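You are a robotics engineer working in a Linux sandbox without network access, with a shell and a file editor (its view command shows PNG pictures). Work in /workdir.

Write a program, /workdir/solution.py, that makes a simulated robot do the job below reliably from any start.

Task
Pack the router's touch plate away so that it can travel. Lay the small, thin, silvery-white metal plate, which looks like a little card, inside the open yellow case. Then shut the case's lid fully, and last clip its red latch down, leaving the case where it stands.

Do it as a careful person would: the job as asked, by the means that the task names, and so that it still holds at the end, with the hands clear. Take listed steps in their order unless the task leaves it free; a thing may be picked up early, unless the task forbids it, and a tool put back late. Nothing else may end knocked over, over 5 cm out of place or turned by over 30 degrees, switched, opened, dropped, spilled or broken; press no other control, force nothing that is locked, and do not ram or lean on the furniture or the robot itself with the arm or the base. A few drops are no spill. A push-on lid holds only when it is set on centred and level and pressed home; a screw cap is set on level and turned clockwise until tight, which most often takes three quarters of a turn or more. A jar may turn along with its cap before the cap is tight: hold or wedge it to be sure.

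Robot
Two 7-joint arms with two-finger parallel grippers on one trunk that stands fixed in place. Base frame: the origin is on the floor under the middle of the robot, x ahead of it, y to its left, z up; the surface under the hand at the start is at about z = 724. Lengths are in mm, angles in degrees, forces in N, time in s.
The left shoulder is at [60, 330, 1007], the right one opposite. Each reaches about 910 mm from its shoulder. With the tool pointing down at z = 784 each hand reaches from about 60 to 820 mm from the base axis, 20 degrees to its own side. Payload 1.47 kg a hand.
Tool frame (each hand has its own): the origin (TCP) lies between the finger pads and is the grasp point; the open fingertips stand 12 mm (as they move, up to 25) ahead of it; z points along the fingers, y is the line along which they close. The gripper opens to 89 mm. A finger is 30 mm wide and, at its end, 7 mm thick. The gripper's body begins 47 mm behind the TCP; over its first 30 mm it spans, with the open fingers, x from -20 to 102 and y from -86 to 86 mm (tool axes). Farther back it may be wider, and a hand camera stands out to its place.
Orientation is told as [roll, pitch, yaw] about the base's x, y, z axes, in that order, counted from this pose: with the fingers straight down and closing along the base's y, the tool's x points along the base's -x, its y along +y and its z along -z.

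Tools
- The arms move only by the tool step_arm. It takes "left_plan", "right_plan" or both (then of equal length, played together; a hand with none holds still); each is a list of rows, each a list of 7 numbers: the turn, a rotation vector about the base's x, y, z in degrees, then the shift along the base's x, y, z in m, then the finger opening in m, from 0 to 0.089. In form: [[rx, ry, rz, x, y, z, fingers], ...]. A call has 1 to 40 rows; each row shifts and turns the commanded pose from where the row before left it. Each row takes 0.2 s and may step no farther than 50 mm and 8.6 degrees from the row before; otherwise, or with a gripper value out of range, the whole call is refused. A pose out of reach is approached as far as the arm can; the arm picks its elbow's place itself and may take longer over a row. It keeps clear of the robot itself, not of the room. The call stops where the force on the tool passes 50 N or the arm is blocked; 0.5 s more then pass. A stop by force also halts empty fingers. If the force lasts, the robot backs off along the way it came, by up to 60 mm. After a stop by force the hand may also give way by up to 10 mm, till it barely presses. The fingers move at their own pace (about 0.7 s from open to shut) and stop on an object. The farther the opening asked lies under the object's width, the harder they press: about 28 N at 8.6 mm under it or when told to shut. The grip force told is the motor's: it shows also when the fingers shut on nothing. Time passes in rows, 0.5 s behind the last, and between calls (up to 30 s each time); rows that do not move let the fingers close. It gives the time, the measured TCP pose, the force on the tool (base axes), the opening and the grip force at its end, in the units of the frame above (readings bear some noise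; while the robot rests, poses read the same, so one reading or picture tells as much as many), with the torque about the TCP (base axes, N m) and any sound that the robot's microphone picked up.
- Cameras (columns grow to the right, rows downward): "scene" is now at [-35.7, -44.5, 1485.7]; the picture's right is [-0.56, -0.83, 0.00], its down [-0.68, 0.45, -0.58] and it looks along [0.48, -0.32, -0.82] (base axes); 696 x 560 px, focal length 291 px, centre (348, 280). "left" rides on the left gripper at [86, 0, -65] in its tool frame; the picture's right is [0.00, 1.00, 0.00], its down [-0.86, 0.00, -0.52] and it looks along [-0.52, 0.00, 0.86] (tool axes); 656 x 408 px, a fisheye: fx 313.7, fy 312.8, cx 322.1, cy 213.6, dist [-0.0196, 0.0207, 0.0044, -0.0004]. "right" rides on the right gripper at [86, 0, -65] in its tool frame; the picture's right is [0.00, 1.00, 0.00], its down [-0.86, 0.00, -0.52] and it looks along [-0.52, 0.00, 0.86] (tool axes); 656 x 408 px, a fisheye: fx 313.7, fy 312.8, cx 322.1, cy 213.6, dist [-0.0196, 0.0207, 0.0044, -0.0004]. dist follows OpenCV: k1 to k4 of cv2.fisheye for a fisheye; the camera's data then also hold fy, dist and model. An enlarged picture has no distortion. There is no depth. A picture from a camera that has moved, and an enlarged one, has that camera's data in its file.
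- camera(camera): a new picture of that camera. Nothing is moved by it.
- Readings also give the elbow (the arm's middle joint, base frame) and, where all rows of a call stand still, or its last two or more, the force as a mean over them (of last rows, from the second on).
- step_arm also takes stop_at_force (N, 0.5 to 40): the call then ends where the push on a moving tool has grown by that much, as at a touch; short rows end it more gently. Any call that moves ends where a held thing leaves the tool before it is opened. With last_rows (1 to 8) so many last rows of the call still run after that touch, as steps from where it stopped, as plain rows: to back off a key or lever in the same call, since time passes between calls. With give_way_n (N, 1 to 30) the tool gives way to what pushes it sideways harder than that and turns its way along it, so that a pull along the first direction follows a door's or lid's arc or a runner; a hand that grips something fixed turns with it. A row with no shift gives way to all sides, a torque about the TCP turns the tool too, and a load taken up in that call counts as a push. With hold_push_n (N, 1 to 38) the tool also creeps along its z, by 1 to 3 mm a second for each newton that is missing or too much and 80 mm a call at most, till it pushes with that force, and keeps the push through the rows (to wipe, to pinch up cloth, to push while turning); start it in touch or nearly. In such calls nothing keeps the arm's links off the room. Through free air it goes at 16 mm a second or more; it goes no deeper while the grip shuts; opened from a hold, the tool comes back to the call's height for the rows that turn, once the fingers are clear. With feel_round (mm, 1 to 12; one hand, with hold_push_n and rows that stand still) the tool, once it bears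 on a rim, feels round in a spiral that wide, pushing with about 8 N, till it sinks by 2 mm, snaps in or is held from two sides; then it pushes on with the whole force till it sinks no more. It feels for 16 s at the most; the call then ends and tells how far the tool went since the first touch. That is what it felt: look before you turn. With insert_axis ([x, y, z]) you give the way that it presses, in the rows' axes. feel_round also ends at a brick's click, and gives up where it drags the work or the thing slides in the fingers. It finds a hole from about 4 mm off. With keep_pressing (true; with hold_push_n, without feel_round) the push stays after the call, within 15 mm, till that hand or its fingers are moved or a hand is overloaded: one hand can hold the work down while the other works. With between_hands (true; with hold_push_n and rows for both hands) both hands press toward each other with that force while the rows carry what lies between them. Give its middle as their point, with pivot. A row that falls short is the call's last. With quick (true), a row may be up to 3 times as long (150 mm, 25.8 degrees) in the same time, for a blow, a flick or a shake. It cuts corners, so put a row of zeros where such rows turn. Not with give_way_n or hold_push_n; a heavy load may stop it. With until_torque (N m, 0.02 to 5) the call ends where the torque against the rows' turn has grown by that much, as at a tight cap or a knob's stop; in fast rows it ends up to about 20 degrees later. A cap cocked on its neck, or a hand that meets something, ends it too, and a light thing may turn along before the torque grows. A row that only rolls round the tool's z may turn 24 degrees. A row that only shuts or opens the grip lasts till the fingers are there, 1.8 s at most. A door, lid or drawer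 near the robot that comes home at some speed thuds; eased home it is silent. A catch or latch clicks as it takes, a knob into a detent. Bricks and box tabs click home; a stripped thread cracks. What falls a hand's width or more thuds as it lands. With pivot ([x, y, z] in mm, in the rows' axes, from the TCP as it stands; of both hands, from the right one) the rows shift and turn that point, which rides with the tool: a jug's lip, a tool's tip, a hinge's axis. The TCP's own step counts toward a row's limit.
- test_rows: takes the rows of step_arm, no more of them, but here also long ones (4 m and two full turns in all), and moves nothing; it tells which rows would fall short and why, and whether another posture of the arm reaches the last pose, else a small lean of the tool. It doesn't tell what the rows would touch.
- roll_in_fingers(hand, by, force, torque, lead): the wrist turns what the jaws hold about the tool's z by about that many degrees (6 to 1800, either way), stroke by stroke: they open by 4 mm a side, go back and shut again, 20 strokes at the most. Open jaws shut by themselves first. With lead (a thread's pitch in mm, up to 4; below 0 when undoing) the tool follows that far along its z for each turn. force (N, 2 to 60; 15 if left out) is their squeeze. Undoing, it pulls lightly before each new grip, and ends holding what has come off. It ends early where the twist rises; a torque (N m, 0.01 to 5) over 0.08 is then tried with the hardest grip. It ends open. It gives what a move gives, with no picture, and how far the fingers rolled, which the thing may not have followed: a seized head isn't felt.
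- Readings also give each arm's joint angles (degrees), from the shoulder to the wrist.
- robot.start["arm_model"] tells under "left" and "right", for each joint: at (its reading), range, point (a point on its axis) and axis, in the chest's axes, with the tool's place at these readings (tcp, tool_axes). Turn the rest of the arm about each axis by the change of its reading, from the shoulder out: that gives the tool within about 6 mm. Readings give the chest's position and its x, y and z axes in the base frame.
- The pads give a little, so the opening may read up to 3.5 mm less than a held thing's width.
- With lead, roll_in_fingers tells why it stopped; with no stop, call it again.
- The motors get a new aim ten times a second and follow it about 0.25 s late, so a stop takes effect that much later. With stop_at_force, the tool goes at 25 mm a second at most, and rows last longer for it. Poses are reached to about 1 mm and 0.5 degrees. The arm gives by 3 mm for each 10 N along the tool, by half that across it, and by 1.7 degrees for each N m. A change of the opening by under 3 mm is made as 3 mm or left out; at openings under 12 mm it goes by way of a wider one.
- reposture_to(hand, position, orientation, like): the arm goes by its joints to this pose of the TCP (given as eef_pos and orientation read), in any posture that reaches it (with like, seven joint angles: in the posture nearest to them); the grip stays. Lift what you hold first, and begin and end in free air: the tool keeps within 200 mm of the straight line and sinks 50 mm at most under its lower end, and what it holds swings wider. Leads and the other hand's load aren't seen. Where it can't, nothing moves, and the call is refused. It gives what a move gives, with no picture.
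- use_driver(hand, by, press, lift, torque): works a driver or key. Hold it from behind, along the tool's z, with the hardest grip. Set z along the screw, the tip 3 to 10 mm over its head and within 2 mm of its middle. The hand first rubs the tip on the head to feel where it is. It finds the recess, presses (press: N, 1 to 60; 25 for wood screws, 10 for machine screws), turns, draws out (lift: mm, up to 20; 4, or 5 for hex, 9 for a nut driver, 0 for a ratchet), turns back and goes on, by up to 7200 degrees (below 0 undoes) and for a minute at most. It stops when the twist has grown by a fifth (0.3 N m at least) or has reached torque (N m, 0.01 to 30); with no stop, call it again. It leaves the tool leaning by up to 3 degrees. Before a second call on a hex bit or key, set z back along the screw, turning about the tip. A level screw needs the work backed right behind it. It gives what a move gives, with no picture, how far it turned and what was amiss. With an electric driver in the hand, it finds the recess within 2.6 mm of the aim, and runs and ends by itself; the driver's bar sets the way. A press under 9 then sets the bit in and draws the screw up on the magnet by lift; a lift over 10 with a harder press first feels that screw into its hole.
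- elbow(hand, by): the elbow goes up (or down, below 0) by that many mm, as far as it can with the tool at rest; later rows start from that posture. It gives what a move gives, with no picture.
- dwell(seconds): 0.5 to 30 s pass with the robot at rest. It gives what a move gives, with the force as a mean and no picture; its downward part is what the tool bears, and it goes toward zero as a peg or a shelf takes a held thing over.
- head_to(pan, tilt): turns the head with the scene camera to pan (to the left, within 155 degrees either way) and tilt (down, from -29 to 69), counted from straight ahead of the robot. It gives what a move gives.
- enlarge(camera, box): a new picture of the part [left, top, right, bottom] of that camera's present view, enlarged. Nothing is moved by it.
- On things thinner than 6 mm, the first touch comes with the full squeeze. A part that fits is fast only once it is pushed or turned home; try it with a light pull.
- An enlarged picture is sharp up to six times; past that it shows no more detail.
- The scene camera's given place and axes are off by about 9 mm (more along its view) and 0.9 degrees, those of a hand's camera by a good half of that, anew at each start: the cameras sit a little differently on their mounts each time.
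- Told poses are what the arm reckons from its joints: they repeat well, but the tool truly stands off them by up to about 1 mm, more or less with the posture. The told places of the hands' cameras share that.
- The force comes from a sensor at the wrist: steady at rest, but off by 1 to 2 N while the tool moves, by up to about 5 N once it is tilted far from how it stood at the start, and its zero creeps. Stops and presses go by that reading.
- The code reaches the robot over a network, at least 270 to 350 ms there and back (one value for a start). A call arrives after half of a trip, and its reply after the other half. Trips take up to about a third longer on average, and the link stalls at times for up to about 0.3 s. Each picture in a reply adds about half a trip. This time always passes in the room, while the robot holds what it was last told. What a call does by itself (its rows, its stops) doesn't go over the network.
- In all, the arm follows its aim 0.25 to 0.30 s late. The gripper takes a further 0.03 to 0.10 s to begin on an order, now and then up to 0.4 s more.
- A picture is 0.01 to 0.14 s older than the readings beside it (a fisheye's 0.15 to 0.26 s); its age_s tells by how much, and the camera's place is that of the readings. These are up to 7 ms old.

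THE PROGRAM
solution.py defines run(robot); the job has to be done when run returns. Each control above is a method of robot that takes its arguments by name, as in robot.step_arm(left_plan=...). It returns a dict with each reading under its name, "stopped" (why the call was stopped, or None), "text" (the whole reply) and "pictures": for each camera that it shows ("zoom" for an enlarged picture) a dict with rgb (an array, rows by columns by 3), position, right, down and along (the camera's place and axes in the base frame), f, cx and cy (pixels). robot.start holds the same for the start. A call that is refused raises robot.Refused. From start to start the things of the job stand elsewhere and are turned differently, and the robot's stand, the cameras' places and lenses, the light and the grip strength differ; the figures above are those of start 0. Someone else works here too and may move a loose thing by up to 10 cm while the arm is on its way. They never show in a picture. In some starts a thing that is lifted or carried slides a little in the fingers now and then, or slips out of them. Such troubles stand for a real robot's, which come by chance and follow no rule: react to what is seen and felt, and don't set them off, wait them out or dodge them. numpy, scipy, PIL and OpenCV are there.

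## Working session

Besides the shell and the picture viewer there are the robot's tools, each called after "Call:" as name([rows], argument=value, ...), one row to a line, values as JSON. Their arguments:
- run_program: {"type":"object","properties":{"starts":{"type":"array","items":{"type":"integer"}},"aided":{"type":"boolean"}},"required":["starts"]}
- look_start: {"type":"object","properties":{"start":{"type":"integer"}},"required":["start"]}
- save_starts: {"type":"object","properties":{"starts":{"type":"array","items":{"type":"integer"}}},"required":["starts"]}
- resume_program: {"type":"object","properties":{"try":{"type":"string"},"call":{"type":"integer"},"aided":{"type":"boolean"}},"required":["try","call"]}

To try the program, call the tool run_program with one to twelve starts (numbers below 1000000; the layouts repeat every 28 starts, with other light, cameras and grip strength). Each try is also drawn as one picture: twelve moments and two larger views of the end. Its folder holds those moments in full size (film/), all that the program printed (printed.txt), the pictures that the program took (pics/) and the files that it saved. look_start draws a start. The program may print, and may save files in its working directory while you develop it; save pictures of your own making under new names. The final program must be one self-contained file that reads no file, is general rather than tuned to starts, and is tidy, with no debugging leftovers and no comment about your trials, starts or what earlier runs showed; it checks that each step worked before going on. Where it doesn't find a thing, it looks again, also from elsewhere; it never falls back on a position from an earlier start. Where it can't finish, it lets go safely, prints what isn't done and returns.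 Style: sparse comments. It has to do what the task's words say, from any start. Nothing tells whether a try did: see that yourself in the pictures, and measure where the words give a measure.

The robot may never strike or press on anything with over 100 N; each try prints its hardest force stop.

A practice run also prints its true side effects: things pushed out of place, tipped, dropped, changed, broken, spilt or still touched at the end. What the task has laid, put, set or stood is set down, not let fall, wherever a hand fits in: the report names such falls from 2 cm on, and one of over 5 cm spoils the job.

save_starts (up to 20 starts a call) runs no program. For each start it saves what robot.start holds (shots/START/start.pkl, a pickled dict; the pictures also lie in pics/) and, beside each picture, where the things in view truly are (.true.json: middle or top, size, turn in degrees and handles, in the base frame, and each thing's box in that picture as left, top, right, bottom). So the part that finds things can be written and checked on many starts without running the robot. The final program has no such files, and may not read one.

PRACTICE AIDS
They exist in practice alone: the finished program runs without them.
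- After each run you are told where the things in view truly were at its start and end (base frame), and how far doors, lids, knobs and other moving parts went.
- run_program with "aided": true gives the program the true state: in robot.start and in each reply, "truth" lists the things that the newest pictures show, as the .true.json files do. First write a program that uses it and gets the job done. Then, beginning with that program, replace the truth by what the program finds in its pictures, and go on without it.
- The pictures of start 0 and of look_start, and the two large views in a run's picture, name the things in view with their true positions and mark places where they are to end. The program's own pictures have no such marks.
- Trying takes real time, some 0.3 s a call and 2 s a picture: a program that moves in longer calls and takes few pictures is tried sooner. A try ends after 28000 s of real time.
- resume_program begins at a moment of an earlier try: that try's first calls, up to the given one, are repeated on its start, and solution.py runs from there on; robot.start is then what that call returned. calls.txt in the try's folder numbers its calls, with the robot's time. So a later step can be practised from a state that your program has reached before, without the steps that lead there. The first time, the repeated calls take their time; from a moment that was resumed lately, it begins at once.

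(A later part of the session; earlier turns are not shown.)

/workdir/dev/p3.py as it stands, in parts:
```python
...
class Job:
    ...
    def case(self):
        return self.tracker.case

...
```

Call:
run_program(starts=[3,5,6,7,8,9,10,11], aided=true)

```text
start 3: the program ran to its end; ended at 277 s after 116 calls; force stops 0; side effects: none; picture: runs/021_start3/film.png
truly, at the start (base frame, mm): aluminium touch plate middle [365.0, 84.0, 725.0], turned 102.0 degrees; yellow case top [620.0, -92.0, 728.0], turned -119.0 degrees; tool case lid middle [681.0, 20.0, 853.0], turned to 105.0 degrees (shut 0.0, open 105.0); red case latch middle [685.0, 27.0, 956.0], turned to 80.0 degrees (shut 0.0, open 80.0); orange-ringed surfacing router bit middle [495.0, 210.0, 755.0], turned 180.0 degrees; green-ringed dovetail router bit middle [495.0, 240.0, 757.0], turned 180.0 degrees; stick battery middle [565.0, 215.0, 770.0], turned -90.0 degrees; control box plug middle [600.0, 100.0, 774.0], turned 180.0 degrees; blue-ringed ball router bit middle [495.0, 270.0, 760.0], turned 180.0 degrees
truly, at the end (base frame, mm): tool case lid middle [618.0, -94.0, 820.0], turned to -0.0 degrees (shut 0.0, open 105.0); red case latch middle [580.0, -168.0, 778.0], turned to -0.0 degrees (shut 0.0, open 80.0); extractor switch middle [288.0, -545.0, 665.0], slid to -0.0 (shut 0.0, open 30.0); Reset button middle [520.0, 472.0, 782.0], slid to -0.0 (shut 0.0, open 3.0); Probe button middle [520.0, 508.0, 782.0], slid to -0.0 (shut 0.0, open 3.0); Z minus button middle [520.0, 550.0, 782.0], slid to -0.0 (shut 0.0, open 3.0); program dial middle [536.0, 424.0, 788.0], turned to 0.0 degrees (shut 0.0, open 180.0); Y minus button middle [520.0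, 615.0, 782.0], slid to -0.0 (shut 0.0, open 3.0); Hold button middle [548.0, 472.0, 782.0], slid to -0.0 (shut 0.0, open 3.0); Park button middle [548.0, 508.0, 782.0], slid to -0.0 (shut 0.0, open 3.0)
truly, parts that move: tool case lid turns from 0 (shut) to 105 (open) degrees: 105 at the start, -0 to 105 on the way, -0 at the end; red case latch turns from 0 (shut) to 80 (open) degrees: 80 at the start, -0 to 80 on the way, -0 at the end; Reset button slides from 0 (shut) to 3 (open) mm: -0 at the start, -0 to -0 on the way, -0 at the end; Probe button slides from 0 (shut) to 3 (open) mm: -0 at the start, -0 to -0 on the way, -0 at the end; Z minus button slides from 0 (shut) to 3 (open) mm: -0 at the start, -0 to -0 on the way, -0 at the end; program dial turns from 0 (shut) to 180 (open) degrees: 0 at the start, 0 to 0 on the way, 0 at the end; Y minus button slides from 0 (shut) to 3 (open) mm: -0 at the start, -0 to -0 on the way, -0 at the end; Hold button slides from 0 (shut) to 3 (open) mm: -0 at the start, -0 to -0 on the way, -0 at the end
2, 49, 53, 90]   | case [618.0, -95.0, 728.0] -117.0 tilt 0 lid -0.0 latch -0.0 plate [601.0, -99.0, 729.0] 3.0 0
   t=256 step r p=[575.1, -237.6, 836.9] F=[-0.1, -0.1, -0.4] w=0.0 J=[12, 25, -14, 110, 44, 61, 93]   
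   t=261 step r p=[276.0, -292.0, 1074.1] F=[-0.1, -0.5, 0.2] w=0.0 J=[13, -51, -2, 139, -1, 92, 134]   
   t=263 repo r p=[214.9, -485.8, 1073.9] F=[0.2, -0.4, 0.1] w=0.0 J=[-45, -51, 0, 139, 0, 92, 75]   
   t=265 step r p=[215.2, -485.5, 1073.8] F=[0.1, -0.4, 0.0] w=88.8 J=[-45, -51, 0, 139, 0, 92, 75]   
   t=267 step l p=[647.1, 29.0, 841.3] F=[-0.2, 0.3, -0.6] w=0.0 J=[25, 34, -1, 98, 31, 34, 60]   
   t=272 step l p=[255.3, 229.9, 1073.5] F=[-0.2, 0.1, -0.4] w=0.0 J=[28, -51, 0, 139, 0, 92, 88]   
   t=274 repo l p=[215.7, 485.5, 1074.2] F=[-0.5, 0.3, -0.2] w=0.0 J=[-45, -51, 0, 139, 0, 92, 75]   
   t=277 step l p=[215.8, 485.4, 1074.2] F=[-0.5, 0.5, -0.4] w=88.8 J=[-45, -51, 0, 139, 0, 92, 75]   
Done: plate in the case, lid shut, latch clipped.
real 706 cpu 56

start 5: the program ran to its end; ended at 547 s after 210 calls; force stops 0; side effects: none; picture: runs/021_start5/film.png
truly, at the start (base frame, mm): aluminium touch plate middle [549.0, -84.0, 725.0], turned 38.0 degrees; yellow case top [575.0, -247.0, 728.0], turned -139.0 degrees; tool case lid middle [672.0, -163.0, 853.0], turned to 105.0 degrees (shut 0.0, open 105.0); red case latch middle [677.0, -158.0, 956.0], turned to 80.0 degrees (shut 0.0, open 80.0); orange-ringed surfacing router bit middle [545.0, 160.0, 755.0], turned 180.0 degrees; green-ringed dovetail router bit middle [545.0, 190.0, 757.0], turned 180.0 degrees; blue-ringed ball router bit middle [545.0, 220.0, 760.0], turned 180.0 degrees; stick battery middle [615.0, 165.0, 770.0], turned -90.0 degrees; yellow-ringed vee router bit middle [545.0, 250.0, 759.0], turned 180.0 degrees; control box plug middle [650.0, 50.0, 774.0], turned -180.0 degrees; beech bit block middle [545.0, 220.0, 739.0], turned -180.0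 degrees; red-ringed straight router bit middle [545.0, 280.0, 761.0], turned 180.0 degrees
truly, at the end (base frame, mm): tool case lid middle [573.0, -252.0, 820.0], turned to -0.0 degrees (shut 0.0, open 105.0); red case latch middle [510.0, -306.0, 778.0], turned to -0.0 degrees (shut 0.0, open 80.0); blast gate middle [497.0, -710.0, 1152.0], slid to 0.0 (shut 0.0, open 68.0); extractor switch middle [338.0, -595.0, 665.0], slid to -0.0 (shut 0.0, open 30.0)
truly, parts that move: tool case lid turns from 0 (shut) to 105 (open) degrees: 105 at the start, -0 to 105 on the way, -0 at the end; red case latch turns from 0 (shut) to 80 (open) degrees: 80 at the start, -0 to 80 on the way, -0 at the end; blast gate slides from 0 (shut) to 68 (open) mm: 0 at the start, 0 to 0 on the way, 0 at the end; extractor switch slides from 0 (shut) to 30 (open) mm: -0 at the start, -0 to -0 on the way, -0 at the end; pliers handle turns from -14 (shut) to 8 (open) degrees: 0 at the start, 0 to 0 on the way, 0 at the end; Space key slides from 0 (shut) to 2 (open) mm: -0 at the start, -0 to -0 on the way, -0 at the end
-14, 142, 62, 32, 80]   | case [573.0, -252.0, 728.0] -139.0 tilt 0 lid -0.0 latch -0.0 plate [566.0, -258.0, 729.0] 131.0 0
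   t=527 step r p=[469.1, -360.3, 839.3] F=[0.4, 0.3, 0.4] w=0.0 J=[6, -1, -19, 144, 45, 38, 92]   
   t=531 step r p=[278.6, -345.2, 1073.6] F=[0.6, 0.4, 0.3] w=0.0 J=[-4, -52, 0, 140, 0, 92, 138]   
   t=533 repo r p=[215.6, -485.8, 1073.8] F=[0.8, 0.6, 0.2] w=0.0 J=[-45, -51, 0, 139, 0, 92, 75]   
   t=535 step r p=[215.7, -485.8, 1073.8] F=[0.6, 0.5, 0.3] w=88.8 J=[-45, -51, 0, 139, 0, 92, 75]   
   t=537 step l p=[649.0, -150.7, 839.7] F=[0.0, 0.6, -0.4] w=0.0 J=[35, 59, -1, 54, 25, 54, 60]   
   t=542 step l p=[228.5, 190.3, 1073.8] F=[0.0, 0.3, 0.0] w=0.0 J=[40, -52, 0, 140, 0, 92, 78]   
   t=545 repo l p=[215.3, 485.2, 1073.8] F=[0.1, 0.4, -0.2] w=0.0 J=[-45, -51, 0, 139, 0, 92, 75]   
   t=547 step l p=[215.4, 485.1, 1073.8] F=[0.1, 0.4, -0.3] w=88.8 J=[-45, -51, 0, 139, 0, 92, 75]   
Done: plate in the case, lid shut, latch clipped.
real 1274 cpu 171

start 6: the program ran to its end; ended at 261 s after 109 calls; force stops 0; side effects: none; picture: runs/021_start6/film.png
truly, at the start (base frame, mm): aluminium touch plate middle [369.0, 297.0, 725.0], turned -56.0 degrees; yellow case top [358.0, -114.0, 728.0], turned -121.0 degrees; tool case lid middle [423.0, -4.0, 853.0], turned to 105.0 degrees (shut 0.0, open 105.0); red case latch middle [427.0, 2.0, 956.0], turned to 80.0 degrees (shut 0.0, open 80.0); yellow tool case middle [356.0, -117.0, 755.0], turned -121.0 degrees; pencil middle [456.0, -266.0, 728.0], turned 180.0 degrees; orange-ringed surfacing router bit middle [495.0, 160.0, 755.0], turned 180.0 degrees; green-ringed dovetail router bit middle [495.0, 190.0, 757.0], turned 180.0 degrees; blue-ringed ball router bit middle [495.0, 220.0, 760.0], turned 180.0 degrees; stick battery middle [565.0, 165.0, 770.0], turned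 -90.0 degrees; yellow-ringed vee router bit middle [495.0, 250.0, 759.0], turned 180.0 degrees
truly, at the end (base frame, mm): tool case lid middle [355.0, -121.0, 820.0], turned to -0.0 degrees (shut 0.0, open 105.0); red case latch middle [314.0, -193.0, 778.0], turned to -0.0 degrees (shut 0.0, open 80.0); blast gate middle [447.0, -710.0, 1152.0], slid to 0.0 (shut 0.0, open 68.0); Z minus button middle [520.0, 500.0, 782.0], slid to -0.0 (shut 0.0, open 3.0); Probe button middle [520.0, 458.0, 782.0], slid to -0.0 (shut 0.0, open 3.0); Reset button middle [520.0, 422.0, 782.0], slid to -0.0 (shut 0.0, open 3.0); extractor switch middle [288.0, -595.0, 665.0], slid to -0.0 (shut 0.0, open 30.0); Y minus button middle [520.0, 565.0, 782.0], slid to -0.0 (shut 0.0, open 3.0); Park button middle [548.0, 458.0, 782.0], slid to -0.0 (shut 0.0, open 3.0); program dial middle [536.0, 374.0, 788.0], turned to 0.0 degrees (shut 0.0, open 180.0); X plus button middle [548.0, 536.0, 782.0], slid to -0.0 (shut 0.0, open 3.0); Hold button middle [548.0, 422.0, 782.0], slid to -0.0 (shut 0.0, open 3.0)
truly, parts that move: tool case lid turns from 0 (shut) to 105 (open) degrees: 105 at the start, -0 to 105 on the way, -0 at the end; red case latch turns from 0 (shut) to 80 (open) degrees: 80 at the start, -0 to 80 on the way, -0 at the end; Z minus button slides from 0 (shut) to 3 (open) mm: -0 at the start, -0 to -0 on the way, -0 at the end; Probe button slides from 0 (shut) to 3 (open) mm: -0 at the start, -0 to -0 on the way, -0 at the end; Reset button slides from 0 (shut) to 3 (open) mm: -0 at the start, -0 to -0 on the way, -0 at the end; Y minus button slides from 0 (shut) to 3 (open) mm: -0 at the start, -0 to -0 on the way, -0 at the end; Park button slides from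 0 (shut) to 3 (open) mm: -0 at the start, -0 to -0 on the way, -0 at the end; program dial turns from 0 (shut) to 180 (open) degrees: 0 at the start, 0 to 0 on the way, 0 at the end
2, 19, -18, 134, 88, 24, 20] r p=[304.9, -225.9, 779.4] F=[-0.2, 0.0, 0.1] w=0.0 J=[31, -10, -23, 164, 36, 37, 99]   
   t=243 step r p=[315.8, -253.4, 842.8] F=[-0.7, 0.2, -0.4] w=0.0 J=[23, -22, -24, 161, 19, 51, 110]   
   t=246 step r p=[269.9, -266.4, 1073.7] F=[-0.4, 0.0, -0.2] w=0.0 J=[17, -52, 0, 140, 0, 92, 138]   
   t=248 repo r p=[214.8, -485.6, 1074.3] F=[-0.4, -0.2, 0.0] w=0.0 J=[-45, -51, 0, 139, 0, 92, 75]   
   t=250 step r p=[215.3, -485.4, 1074.2] F=[-0.4, -0.3, -0.4] w=88.4 J=[-45, -51, 0, 139, 0, 92, 75]   
   t=252 step l p=[397.1, 13.7, 833.6] F=[0.4, 0.5, 0.3] w=0.0 J=[62, 4, -22, 142, 70, 24, 34]   
   t=256 step l p=[221.1, 180.2, 1074.6] F=[0.4, 0.6, 0.2] w=0.0 J=[43, -51, 0, 139, 0, 92, 100]   
   t=259 repo l p=[215.0, 486.2, 1074.0] F=[0.8, 0.3, 0.1] w=0.0 J=[-45, -51, 0, 139, 0, 92, 75]   
   t=261 step l p=[215.2, 486.0, 1073.9] F=[0.4, 0.7, 0.3] w=88.8 J=[-45, -51, 0, 139, 0, 92, 75]   
Done: plate in the case, lid shut, latch clipped.
real 669 cpu 58

start 7: the program ran to its end; ended at 261 s after 110 calls; force stops 0; side effects: none; picture: runs/021_start7/film.png
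truly, at the start (base frame, mm): aluminium touch plate middle [347.0, 283.0, 725.0], turned -96.0 degrees; yellow case top [272.0, -260.0, 728.0], turned -94.0 degrees; tool case lid middle [280.0, -132.0, 853.0], turned to 105.0 degrees (shut 0.0, open 105.0); red case latch middle [280.0, -125.0, 956.0], turned to 80.0 degrees (shut 0.0, open 80.0); blast gate middle [447.0, -660.0, 1152.0], slid to 0.0 (shut 0.0, open 68.0)
truly, at the end (base frame, mm): tool case lid middle [274.0, -260.0, 820.0], turned to -0.0 degrees (shut 0.0, open 105.0); red case latch middle [267.0, -342.0, 778.0], turned to 0.0 degrees (shut 0.0, open 80.0); blast gate middle [447.0, -660.0, 1152.0], slid to 0.0 (shut 0.0, open 68.0); yellow tool case middle [274.0, -263.0, 755.0], turned -95.0 degrees; extractor switch middle [288.0, -545.0, 665.0], slid to -0.0 (shut 0.0, open 30.0); Reset button middle [520.0, 472.0, 782.0], slid to -0.0 (shut 0.0, open 3.0); Probe button middle [520.0, 508.0, 782.0], slid to -0.0 (shut 0.0, open 3.0); Z minus button middle [520.0, 550.0, 782.0], slid to -0.0 (shut 0.0, open 3.0); program dial middle [536.0, 424.0, 788.0], turned to 0.0 degrees (shut 0.0, open 180.0); Y minus button middle [520.0, 615.0, 782.0], slid to -0.0 (shut 0.0, open 3.0); Hold button middle [548.0, 472.0, 782.0], slid to -0.0 (shut 0.0, open 3.0); Park button middle [548.0, 508.0, 782.0], slid to -0.0 (shut 0.0, open 3.0)
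truly, parts that move: tool case lid turns from 0 (shut) to 105 (open) degrees: 105 at the start, -0 to 105 on the way, -0 at the end; red case latch turns from 0 (shut) to 80 (open) degrees: 80 at the start, 0 to 80 on the way, 0 at the end; blast gate slides from 0 (shut) to 68 (open) mm: 0 at the start, 0 to 0 on the way, 0 at the end; Reset button slides from 0 (shut) to 3 (open) mm: -0 at the start, -0 to -0 on the way, -0 at the end; Probe button slides from 0 (shut) to 3 (open) mm: -0 at the start, -0 to -0 on the way, -0 at the end; Z minus button slides from 0 (shut) to 3 (open) mm: -0 at the start, -0 to -0 on the way, -0 at the end; program dial turns from 0 (shut) to 180 (open) degrees: 0 at the start, 0 to 0 on the way, 0 at the end; Y minus button slides from 0 (shut) to 3 (open) mm: -0 at the start, -0 to -0 on the way, -0 at the end
, 6, 49, 76]   | case [272.0, -262.0, 728.0] -94.0 tilt 0 lid -0.0 latch 0.0 plate [274.0, -281.0, 729.0] 85.0 0
   t=241 step r p=[295.0, -385.1, 845.2] F=[-0.1, -0.1, -0.7] w=0.0 J=[-16, -16, 0, 153, 4, 64, 77]   
   t=244 step r p=[274.1, -379.1, 1074.6] F=[-0.1, -0.1, 0.1] w=0.0 J=[-16, -52, 2, 139, 1, 92, 81]   
   t=246 repo r p=[215.1, -485.8, 1074.3] F=[0.0, -0.2, 0.1] w=0.0 J=[-45, -51, 0, 139, 0, 92, 75]   
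   t=248 step r p=[215.4, -485.4, 1074.2] F=[0.0, -0.1, 0.2] w=88.8 J=[-45, -51, 0, 139, 0, 92, 75]   
   t=250 step l p=[312.9, -123.8, 835.2] F=[0.5, 0.3, -0.3] w=0.0 J=[58, 18, -7, 120, 49, 47, 104]   
   t=254 step l p=[166.6, 136.6, 1073.9] F=[0.0, 0.0, 0.5] w=0.0 J=[56, -51, 3, 139, 2, 92, 148]   
   t=258 repo l p=[215.6, 485.8, 1074.1] F=[-0.2, -0.1, -0.4] w=0.0 J=[-45, -51, 0, 139, 0, 92, 75]   
   t=261 step l p=[215.5, 485.9, 1074.3] F=[-0.1, -0.5, -0.5] w=88.8 J=[-45, -51, 0, 139, 0, 92, 75]   
Done: plate in the case, lid shut, latch clipped.
real 678 cpu 58

start 8: the program ran to its end; ended at 310 s after 130 calls; force stops 0; side effects: none; picture: runs/021_start8/film.png
truly, at the start (base frame, mm): aluminium touch plate middle [264.0, -111.0, 725.0], turned 92.0 degrees; yellow case top [486.0, -148.0, 728.0], turned 111.0 degrees; tool case lid middle [531.0, -268.0, 853.0], turned to 105.0 degrees (shut 0.0, open 105.0); red case latch middle [534.0, -275.0, 956.0], turned to 80.0 degrees (shut 0.0, open 80.0); blast gate middle [447.0, -660.0, 1152.0], slid to 0.0 (shut 0.0, open 68.0); pencil middle [510.0, -294.0, 728.0], turned 180.0 degrees
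truly, at the end (base frame, mm): tool case lid middle [486.0, -147.0, 820.0], turned to -0.0 degrees (shut 0.0, open 105.0); red case latch middle [457.0, -70.0, 778.0], turned to 0.0 degrees (shut 0.0, open 80.0); blast gate middle [447.0, -660.0, 1152.0], slid to 0.0 (shut 0.0, open 68.0); extractor switch middle [288.0, -545.0, 665.0], slid to -0.0 (shut 0.0, open 30.0); Reset button middle [520.0, 472.0, 782.0], slid to -0.0 (shut 0.0, open 3.0); program dial middle [536.0, 424.0, 788.0], turned to 0.0 degrees (shut 0.0, open 180.0); Hold button middle [548.0, 472.0, 782.0], slid to -0.0 (shut 0.0, open 3.0); red-ringed straight router bit middle [495.0, 330.0, 761.0], turned 180.0 degrees
truly, parts that move: tool case lid turns from 0 (shut) to 105 (open) degrees: 105 at the start, -0 to 105 on the way, -0 at the end; red case latch turns from 0 (shut) to 80 (open) degrees: 80 at the start, 0 to 80 on the way, 0 at the end; blast gate slides from 0 (shut) to 68 (open) mm: 0 at the start, 0 to 0 on the way, 0 at the end; Reset button slides from 0 (shut) to 3 (open) mm: -0 at the start, -0 to -0 on the way, -0 at the end; Probe button slides from 0 (shut) to 3 (open) mm: -0 at the start, -0 to -0 on the way, -0 at the end; Z minus button slides from 0 (shut) to 3 (open) mm: -0 at the start, -0 to -0 on the way, -0 at the end; program dial turns from 0 (shut) to 180 (open) degrees: 0 at the start, 0 to 0 on the way, 0 at the end; Y minus button slides from 0 (shut) to 3 (open) mm: -0 at the start, -0 to -0 on the way, -0 at the end
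-5, 110, 26, 61, 56]   | case [486.0, -147.0, 728.0] 110.0 tilt 0 lid -0.0 latch 0.0 plate [470.0, -139.0, 729.0] 21.0 0
   t=292 step l p=[446.2, -2.3, 840.3] F=[-0.3, 0.0, -0.1] w=0.0 J=[43, 12, -7, 130, 49, 31, 107]   
   t=296 step l p=[226.2, 186.0, 1074.0] F=[1.0, 0.1, -0.7] w=0.0 J=[37, -51, 2, 139, 2, 92, 152]   
   t=298 repo l p=[214.7, 485.5, 1074.2] F=[0.6, -0.3, -0.5] w=0.0 J=[-45, -51, 0, 139, 0, 92, 75]   
   t=300 step l p=[215.0, 485.3, 1074.4] F=[0.6, -0.6, -0.4] w=88.8 J=[-45, -51, 0, 139, 0, 92, 75]   
   t=302 step r p=[548.4, -272.1, 838.3] F=[0.3, 0.1, -0.7] w=0.0 J=[4, 27, -6, 103, 23, 71, 58]   
   t=306 step r p=[278.1, -303.6, 1073.6] F=[0.0, 0.2, -0.3] w=0.0 J=[6, -51, 1, 139, 1, 92, 78]   
   t=308 repo r p=[215.1, -485.6, 1073.8] F=[0.1, 0.1, -0.2] w=0.0 J=[-45, -51, 0, 139, 0, 92, 75]   
   t=310 step r p=[215.4, -485.2, 1074.0] F=[0.1, 0.2, -0.2] w=88.8 J=[-45, -51, 0, 139, 0, 92, 75]   
Done: plate in the case, lid shut, latch clipped.
real 776 cpu 86

start 9: the program ran to its end; ended at 536 s after 205 calls; force stops 1, the hardest at 50 N; side effects: none; picture: runs/021_start9/film.png
truly, at the start (base frame, mm): aluminium touch plate middle [233.0, -246.0, 725.0], turned -179.0 degrees; yellow case top [593.0, -303.0, 728.0], turned 90.0 degrees; tool case lid middle [593.0, -431.0, 853.0], turned to 105.0 degrees (shut 0.0, open 105.0); red case latch middle [593.0, -438.0, 956.0], turned to 80.0 degrees (shut 0.0, open 80.0); blast gate middle [447.0, -760.0, 1152.0], slid to 0.0 (shut 0.0, open 68.0)
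truly, at the end (base frame, mm): aluminium touch plate middle [594.0, -278.0, 729.0], turned 90.0 degrees; yellow case top [594.0, -299.0, 728.0], turned 90.0 degrees; tool case lid middle [594.0, -386.0, 870.0], turned to 74.2 degrees (shut 0.0, open 105.0); red case latch middle [594.0, -340.0, 963.0], turned to 80.0 degrees (shut 0.0, open 80.0); blast gate middle [447.0, -760.0, 1152.0], slid to 0.0 (shut 0.0, open 68.0); Y minus button middle [520.0, 515.0, 782.0], slid to -0.0 (shut 0.0, open 3.0); Z minus button middle [520.0, 450.0, 782.0], slid to -0.0 (shut 0.0, open 3.0); Probe button middle [520.0, 408.0, 782.0], slid to -0.0 (shut 0.0, open 3.0); Reset button middle [520.0, 372.0, 782.0], slid to -0.0 (shut 0.0, open 3.0); X plus button middle [548.0, 486.0, 782.0], slid to -0.0 (shut 0.0, open 3.0); extractor switch middle [288.0, -645.0, 665.0], slid to -0.0 (shut 0.0, open 30.0); X minus button middle [548.0, 544.0, 782.0], slid to -0.0 (shut 0.0, open 3.0); Park button middle [548.0, 408.0, 782.0], slid to -0.0 (shut 0.0, open 3.0)
truly, parts that move: tool case lid turns from 0 (shut) to 105 (open) degrees: 105 at the start, 74.2 to 105 on the way, 74.2 at the end; red case latch turns from 0 (shut) to 80 (open) degrees: 80 at the start, 80 to 80 on the way, 80 at the end; blast gate slides from 0 (shut) to 68 (open) mm: 0 at the start, 0 to 0 on the way, 0 at the end; Y minus button slides from 0 (shut) to 3 (open) mm: -0 at the start, -0 to -0 on the way, -0 at the end; Z minus button slides from 0 (shut) to 3 (open) mm: -0 at the start, -0 to -0 on the way, -0 at the end; Probe button slides from 0 (shut) to 3 (open) mm: -0 at the start, -0 to -0 on the way, -0 at the end; Reset button slides from 0 (shut) to 3 (open) mm: -0 at the start, -0 to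 -0 on the way, -0 at the end; X plus button slides from 0 (shut) to 3 (open) mm: -0 at the start, -0 to -0 on the way, -0 at the end
err [-0.1 -1.  -0.3  0. ] 1.8s
 PLANS 53 [(7.7, 'r', (180, 10, 0)), (7.8, 'r', (180, 20, 0)), (7.8, 'r', (0, 20, 0))]
   t=520 repo r p=[271.4, -391.3, 1074.4] F=[1.3, -0.7, 0.3] w=88.8 J=[-15, -51, -1, 139, -1, 92, -105]   
   t=525 step r p=[593.1, -454.0, 1078.6] F=[2.3, -0.2, -0.6] w=42.5 J=[-24, 38, -18, 62, 61, 120, -124] STOP stopped in row : the arm was blocked; the commanded pose is   
shut_lid: stopped in row 14 (right hand): the arm was blocked; the commanded pose is now the measured one
   t=526 step r p=[593.1, -454.0, 1078.5] F=[2.0, -0.1, -0.3] w=42.5 J=[-24, 38, -18, 62, 61, 120, -124]   
   t=530 step r p=[273.0, -380.6, 1074.5] F=[1.7, -0.5, 0.1] w=42.5 J=[-10, -51, -2, 139, -2, 92, -105]   
   t=534 repo r p=[215.4, -486.1, 1073.5] F=[1.4, -0.7, 0.2] w=42.5 J=[-45, -51, 0, 139, 0, 92, 75]   
   t=536 step r p=[215.3, -486.0, 1073.6] F=[1.3, -0.6, 0.1] w=88.8 J=[-45, -51, 0, 139, 0, 92, 75]   
Not done: the lid is not shut; the latch is not clipped
real 1192 cpu 142

start 10: the program ran to its end; ended at 336 s after 139 calls; force stops 0; side effects: none; picture: runs/021_start10/film.png
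truly, at the start (base frame, mm): aluminium touch plate middle [289.0, -95.0, 725.0], turned -43.0 degrees; yellow case top [572.0, -123.0, 728.0], turned 111.0 degrees; tool case lid middle [618.0, -243.0, 853.0], turned to 105.0 degrees (shut 0.0, open 105.0); red case latch middle [621.0, -249.0, 956.0], turned to 80.0 degrees (shut 0.0, open 80.0); orange-ringed surfacing router bit middle [495.0, 160.0, 755.0], turned 180.0 degrees; green-ringed dovetail router bit middle [495.0, 190.0, 757.0], turned 180.0 degrees; stick battery middle [565.0, 165.0, 770.0], turned -90.0 degrees; control box plug middle [600.0, 50.0, 774.0], turned -180.0 degrees; blue-ringed ball router bit middle [495.0, 220.0, 760.0], turned 180.0 degrees; yellow-ringed vee router bit middle [495.0, 250.0, 759.0], turned 180.0 degrees
truly, at the end (base frame, mm): tool case lid middle [571.0, -121.0, 820.0], turned to -0.0 degrees (shut 0.0, open 105.0); red case latch middle [541.0, -44.0, 778.0], turned to 0.0 degrees (shut 0.0, open 80.0); blast gate middle [447.0, -710.0, 1152.0], slid to 0.0 (shut 0.0, open 68.0); Z minus button middle [520.0, 500.0, 782.0], slid to -0.0 (shut 0.0, open 3.0); Probe button middle [520.0, 458.0, 782.0], slid to -0.0 (shut 0.0, open 3.0); Reset button middle [520.0, 422.0, 782.0], slid to -0.0 (shut 0.0, open 3.0); Y minus button middle [520.0, 565.0, 782.0], slid to -0.0 (shut 0.0, open 3.0); extractor switch middle [288.0, -595.0, 665.0], slid to -0.0 (shut 0.0, open 30.0); Park button middle [548.0, 458.0, 782.0], slid to -0.0 (shut 0.0, open 3.0); program dial middle [536.0, 374.0, 788.0], turned to 0.0 degrees (shut 0.0, open 180.0); X plus button middle [548.0, 536.0, 782.0], slid to -0.0 (shut 0.0, open 3.0); Hold button middle [548.0, 422.0,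 782.0], slid to -0.0 (shut 0.0, open 3.0)
truly, parts that move: tool case lid turns from 0 (shut) to 105 (open) degrees: 105 at the start, -0 to 105 on the way, -0 at the end; red case latch turns from 0 (shut) to 80 (open) degrees: 80 at the start, 0 to 80 on the way, 0 at the end; Z minus button slides from 0 (shut) to 3 (open) mm: -0 at the start, -0 to -0 on the way, -0 at the end; Probe button slides from 0 (shut) to 3 (open) mm: -0 at the start, -0 to -0 on the way, -0 at the end; Reset button slides from 0 (shut) to 3 (open) mm: -0 at the start, -0 to -0 on the way, -0 at the end; Y minus button slides from 0 (shut) to 3 (open) mm: -0 at the start, -0 to -0 on the way, -0 at the end; Park button slides from 0 (shut) to 3 (open) mm: -0 at the start, -0 to -0 on the way, -0 at the end; program dial turns from 0 (shut) to 180 (open) degrees: 0 at the start, 0 to 0 on the way, 0 at the end
0, -8, 114, 58, 41, 21]   | case [570.0, -120.0, 728.0] 111.0 tilt 0 lid -0.0 latch 0.0 plate [558.0, -96.0, 729.0] -69.0 0
   t=316 step l p=[549.1, 15.3, 842.4] F=[0.3, 0.3, -0.1] w=0.0 J=[28, 32, -4, 97, 32, 59, 120]   
   t=321 step l p=[244.8, 211.1, 1073.8] F=[0.3, 0.1, -0.1] w=0.0 J=[29, -51, 2, 139, 2, 92, 144]   
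   t=324 repo l p=[215.3, 485.8, 1073.7] F=[0.6, 0.2, -0.2] w=0.0 J=[-45, -51, 0, 139, 0, 92, 75]   
   t=325 step l p=[215.6, 485.4, 1073.7] F=[0.3, 0.2, 0.1] w=88.9 J=[-45, -51, 0, 139, 0, 92, 75]   
   t=327 step r p=[594.6, -259.9, 834.3] F=[-0.2, 0.3, -0.3] w=0.0 J=[9, 21, -12, 117, 51, 47, 25]   
   t=332 step r p=[278.2, -302.1, 1073.1] F=[0.4, 0.1, -0.2] w=0.0 J=[7, -51, 0, 139, 0, 92, 71]   
   t=334 repo r p=[215.5, -486.1, 1073.8] F=[0.4, 0.2, -0.5] w=0.0 J=[-45, -51, 0, 139, 0, 92, 75]   
   t=336 step r p=[215.7, -485.8, 1073.7] F=[0.5, 0.4, -0.6] w=88.9 J=[-45, -51, 0, 139, 0, 92, 75]   
Done: plate in the case, lid shut, latch clipped.
real 816 cpu 87

start 11: the program ran to its end; ended at 321 s after 128 calls; force stops 0; side effects: none; picture: runs/021_start11/film.png
truly, at the start (base frame, mm): aluminium touch plate middle [250.0, -135.0, 725.0], turned 146.0 degrees; yellow case top [442.0, -71.0, 728.0], turned -120.0 degrees; tool case lid middle [505.0, 40.0, 853.0], turned to 105.0 degrees (shut 0.0, open 105.0); red case latch middle [509.0, 47.0, 956.0], turned to 80.0 degrees (shut 0.0, open 80.0); yellow tool case middle [440.0, -74.0, 755.0], turned -120.0 degrees
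truly, at the end (base frame, mm): tool case lid middle [438.0, -77.0, 820.0], turned to -0.0 degrees (shut 0.0, open 105.0); red case latch middle [397.0, -149.0, 778.0], turned to -0.0 degrees (shut 0.0, open 80.0); extractor switch middle [288.0, -545.0, 665.0], slid to -0.0 (shut 0.0, open 30.0); Reset button middle [520.0, 472.0, 782.0], slid to -0.0 (shut 0.0, open 3.0); Probe button middle [520.0, 508.0, 782.0], slid to -0.0 (shut 0.0, open 3.0); Z minus button middle [520.0, 550.0, 782.0], slid to -0.0 (shut 0.0, open 3.0); program dial middle [536.0, 424.0, 788.0], turned to 0.0 degrees (shut 0.0, open 180.0); Y minus button middle [520.0, 615.0, 782.0], slid to -0.0 (shut 0.0, open 3.0); Hold button middle [548.0, 472.0, 782.0], slid to -0.0 (shut 0.0, open 3.0); Park button middle [548.0, 508.0, 782.0], slid to -0.0 (shut 0.0, open 3.0)
truly, parts that move: tool case lid turns from 0 (shut) to 105 (open) degrees: 105 at the start, -0 to 105 on the way, -0 at the end; red case latch turns from 0 (shut) to 80 (open) degrees: 80 at the start, -0 to 80 on the way, -0 at the end; Reset button slides from 0 (shut) to 3 (open) mm: -0 at the start, -0 to -0 on the way, -0 at the end; Probe button slides from 0 (shut) to 3 (open) mm: -0 at the start, -0 to -0 on the way, -0 at the end; Z minus button slides from 0 (shut) to 3 (open) mm: -0 at the start, -0 to -0 on the way, -0 at the end; program dial turns from 0 (shut) to 180 (open) degrees: 0 at the start, 0 to 0 on the way, 0 at the end; Y minus button slides from 0 (shut) to 3 (open) mm: -0 at the start, -0 to -0 on the way, -0 at the end; Hold button slides from 0 (shut) to 3 (open) mm: -0 at the start, -0 to -0 on the way, -0 at the end
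0.0 J=[31, 43, -6, 89, 29, 73, 76] r p=[385.2, -182.4, 776.5] F=[-0.2, -1.4, 0.1] w=0.0 J=[35, 5, -24, 150, 61, 40, 82]   
   t=302 step r p=[390.7, -219.6, 836.3] F=[-0.4, -1.2, 0.3] w=0.0 J=[30, -7, -27, 151, 41, 46, 94]   
   t=306 step r p=[268.0, -259.7, 1073.7] F=[0.3, -0.2, 0.0] w=0.0 J=[20, -51, -1, 139, -1, 92, 143]   
   t=308 repo r p=[215.5, -486.1, 1074.3] F=[0.2, 0.0, 0.4] w=0.0 J=[-45, -51, 0, 139, 0, 92, 75]   
   t=310 step r p=[215.5, -485.6, 1074.4] F=[0.1, 0.0, 0.4] w=88.7 J=[-45, -51, 0, 139, 0, 92, 75]   
   t=312 step l p=[529.5, 30.2, 834.7] F=[0.6, 0.2, -1.0] w=0.0 J=[28, 42, -7, 79, 27, 83, 77]   
   t=316 step l p=[245.5, 210.2, 1073.2] F=[0.8, 0.5, 0.0] w=0.0 J=[33, -51, 0, 139, 0, 92, 98]   
   t=319 repo l p=[215.7, 486.1, 1074.0] F=[0.6, 0.4, -0.1] w=0.0 J=[-45, -51, 0, 139, 0, 92, 75]   
   t=321 step l p=[215.7, 485.8, 1073.9] F=[0.7, 0.3, -0.2] w=88.7 J=[-45, -51, 0, 139, 0, 92, 75]   
Done: plate in the case, lid shut, latch clipped.
real 785 cpu 90
```

```bash
cd /workdir; cat > last.sh <<'EOF'
#!/bin/bash
# brief log of the runs with the given prefix (default: latest)
cd /workdir; p=${1:-$(ls runs | tail -1 | cut -c1-3)}
for d in $(ls -dv runs/${p}_*); do echo "== $d $(grep -c thud $d/printed.txt) thuds"; grep -v -E '^ ( |LOOK|PLATES|PLANS [1-9]|$)' $d/printed.txt | cut -c1-150 | sed 's/ J \[.*//' | tr '\n' ';' ; echo; grep -o '| case.*' $d/printed.txt | sed -n '1p;$p'; done
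EOF
chmod +x last.sh; ./last.sh
```

```text
== runs/021_start3 0 thuds
 TOOK left (0,); TOOK left (-1, 270, 15); TOOK left (180, 10, 12); TOOK left (0, 15, 20); TOOK right (0, 25, 20);Done: plate in the case, lid shut, latch clipped.;real 706 cpu 56;
| case [620.0, -92.0, 728.0] -119.0 tilt None lid 105.0 latch 80.0 plate [365.0, 84.0, 725.0] 102.0 0
| case [618.0, -95.0, 728.0] -117.0 tilt 0 lid -0.0 latch -0.0 plate [601.0, -99.0, 729.0] 3.0 0
== runs/021_start5 0 thuds
 TOOK right (180,);stow_plate: the case has been moved; TOOK right (180,);stow_plate: the case has been moved; TOOK right (180,);stow_plate: the case has been moved; TOOK right (180,);stow_plate: stopped in row 8 (right hand): the held thing left the tool; the commanded pose is now the measured one; TOOK right (180,); TOOK right (-1, 90, 30); TOOK right (0, 70, 0); TOOK left (0, 15, 20); TOOK right (0, 25, 10);Done: plate in the case, lid shut, latch clipped.;real 1274 cpu 171;
| case [575.0, -247.0, 728.0] -139.0 tilt None lid 105.0 latch 80.0 plate [549.0, -84.0, 725.0] 38.0 0
| case [573.0, -252.0, 728.0] -139.0 tilt 0 lid -0.0 latch -0.0 plate [566.0, -258.0, 729.0] 131.0 0
== runs/021_start6 0 thuds
 TOOK left (0,); TOOK right (-1, 90, 15); TOOK left (0, 10, 0); TOOK left (0, 25, 20); TOOK right (0, 15, 20);Done: plate in the case, lid shut, latch clipped.;real 669 cpu 58;
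| case [358.0, -114.0, 728.0] -121.0 tilt 0 lid 105.0 latch 80.0 plate [369.0, 297.0, 725.0] -56.0 0
| case [355.0, -121.0, 728.0] -120.0 tilt 0 lid -0.0 latch -0.0 plate [342.0, -146.0, 729.0] -120.0 0
== runs/021_start7 1 thuds
 TOOK left (180,); TOOK right (1, 270, 15); TOOK right (0, 10, -12); TOOK left (0, 25, -20); TOOK right (0, 8, 20);Done: plate in the case, lid shut, latch clipped.;real 678 cpu 58;
| case [272.0, -260.0, 728.0] -94.0 tilt None lid 105.0 latch 80.0 plate [347.0, 283.0, 725.0] -96.0 0
| case [272.0, -262.0, 728.0] -94.0 tilt 0 lid -0.0 latch 0.0 plate [274.0, -281.0, 729.0] 85.0 0
== runs/021_start8 0 thuds
 TOOK right (180,);stow_plate: the plate is not where it was seen; TOOK left (0,); TOOK right (1, 90, 15); TOOK right (0, 10, 0); TOOK right (0, 25, 10); TOOK left (0, 25, -10);Done: plate in the case, lid shut, latch clipped.;real 776 cpu 86;
| case [486.0, -148.0, 728.0] 111.0 tilt None lid 105.0 latch 80.0 plate [264.0, -111.0, 725.0] 92.0 0
| case [486.0, -147.0, 728.0] 110.0 tilt 0 lid -0.0 latch 0.0 plate [470.0, -139.0, 729.0] 21.0 0
== runs/021_start9 0 thuds
 TOOK left (180,); TOOK right (180,);stow_plate: the fingers missed the plate; TOOK right (180,);stow_plate: stopped in row 8 (right hand): the held thing left the tool; the commanded pose is now the measured one; TOOK right (180,); TOOK right (1, 90, 15);shut_lid: stopped in row 14 (right hand): the arm was blocked; the commanded pose is now the measured one;shut_lid: stopped in row 14 (right hand): the arm was blocked (forearm on something outside); the commanded pose is now the measured one;shut_lid: stopped in row 13 (right hand): the arm was blocked; the commanded pose is now the measured one;shut_lid: stopped in row 13 (right hand): the arm was blocked; the commanded pose is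 now the measured one;shut_lid: stopped in row 13 (right hand): the arm was blocked; the commanded pose is now the measured one;shut_lid: stopped in row 13 (right hand): the force on the tool passed its limit at 50 N (the readings are from after the stop); the commanded pose is;shut_lid: stopped in row 14 (right hand): the arm was blocked; the commanded pose is now the measured one;Not done: the lid is not shut; the latch is not clipped;real 1192 cpu 142;
| case [593.0, -303.0, 728.0] 90.0 tilt None lid 105.0 latch 80.0 plate [233.0, -246.0, 725.0] -179.0 0
| case [594.0, -299.0, 728.0] 90.0 tilt 0 lid 74.2 latch 80.0 plate [594.0, -278.0, 729.0] 90.0 0
== runs/021_start10 0 thuds
 TOOK right (180,);stow_plate: stopped in row 3 (right hand): the held thing left the tool; the commanded pose is now the measured one; TOOK right (180,); TOOK right (1, 90, 15); TOOK right (180, 10, 0); TOOK right (0, 25, -20); TOOK left (0, 15, -20);Done: plate in the case, lid shut, latch clipped.;real 816 cpu 87;
| case [572.0, -123.0, 728.0] 111.0 tilt None lid 105.0 latch 80.0 plate [289.0, -95.0, 725.0] -43.0 0
| case [570.0, -120.0, 728.0] 111.0 tilt 0 lid -0.0 latch 0.0 plate [558.0, -96.0, 729.0] -69.0 0
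== runs/021_start11 1 thuds
 TOOK left (0,);stow_plate: the plate is not where it was seen; TOOK right (180,); TOOK left (-1, 270, 15); TOOK left (180, 10, 0); TOOK left (0, 25, -20); TOOK right (0, 25, 20);Done: plate in the case, lid shut, latch clipped.;real 785 cpu 90;
| case [442.0, -71.0, 728.0] -120.0 tilt 0 lid 105.0 latch 80.0 plate [250.0, -135.0, 725.0] 146.0 0
| case [438.0, -77.0, 728.0] -120.0 tilt 0 lid -0.0 latch -0.0 plate [420.0, -83.0, 729.0] 150.0 0
```

```bash
cd /workdir; cat build.sh; cat last.sh; wc -l dev/*.py; ls runs | tail -20
```

```text
#!/bin/bash
cd /workdir
if [ "$1" = final ]; then cat dev/p1.py dev/p1b.py dev/p2.py dev/p3.py > solution.py; else cat dev/p1.py dev/p1b.py dev/p2.py dev/p3.py dev/arm0.py dev/dbg.py > solution.py; fi
python3 -c "import ast;ast.parse(open('solution.py').read())" && wc -l solution.py
#!/bin/bash
# brief log of the runs with the given prefix (default: latest)
cd /workdir; p=${1:-$(ls runs | tail -1 | cut -c1-3)}
for d in $(ls -dv runs/${p}_*); do echo "== $d $(grep -c thud $d/printed.txt) thuds"; grep -v -E '^ ( |LOOK|PLATES|PLANS [1-9]|$)' $d/printed.txt | cut -c1-150 | sed 's/ J \[.*//' | tr '\n' ';' ; echo; grep -o '| case.*' $d/printed.txt | sed -n '1p;$p'; done
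    2 dev/arm0.py
   64 dev/dbg.py
   38 dev/e1.py
   30 dev/e2.py
   21 dev/e3.py
   18 dev/e4.py
   17 dev/e5.py
   12 dev/e6.py
   38 dev/kin0.py
   46 dev/lib0.py
  225 dev/p1.py
   88 dev/p1b.py
  199 dev/p2.py
  503 dev/p3.py
    8 dev/t1.py
   21 dev/t_case.py
   11 dev/t_grip.py
    9 dev/t_pl2.py
   70 dev/t_plan.py
   15 dev/t_plate.py
   41 dev/t_shape.py
   10 dev/t_wall.py
   13 dev/v1.py
   34 dev/viz.py
   35 dev/x1.py
 1568 total
010_start0
011_start0
012_start0
015_start0
016_start0
017_start0
018_start0
019_start1
019_start2
019_start3
019_start4
020_start2
021_start10
021_start11
021_start3
021_start5
021_start6
021_start7
021_start8
021_start9
```

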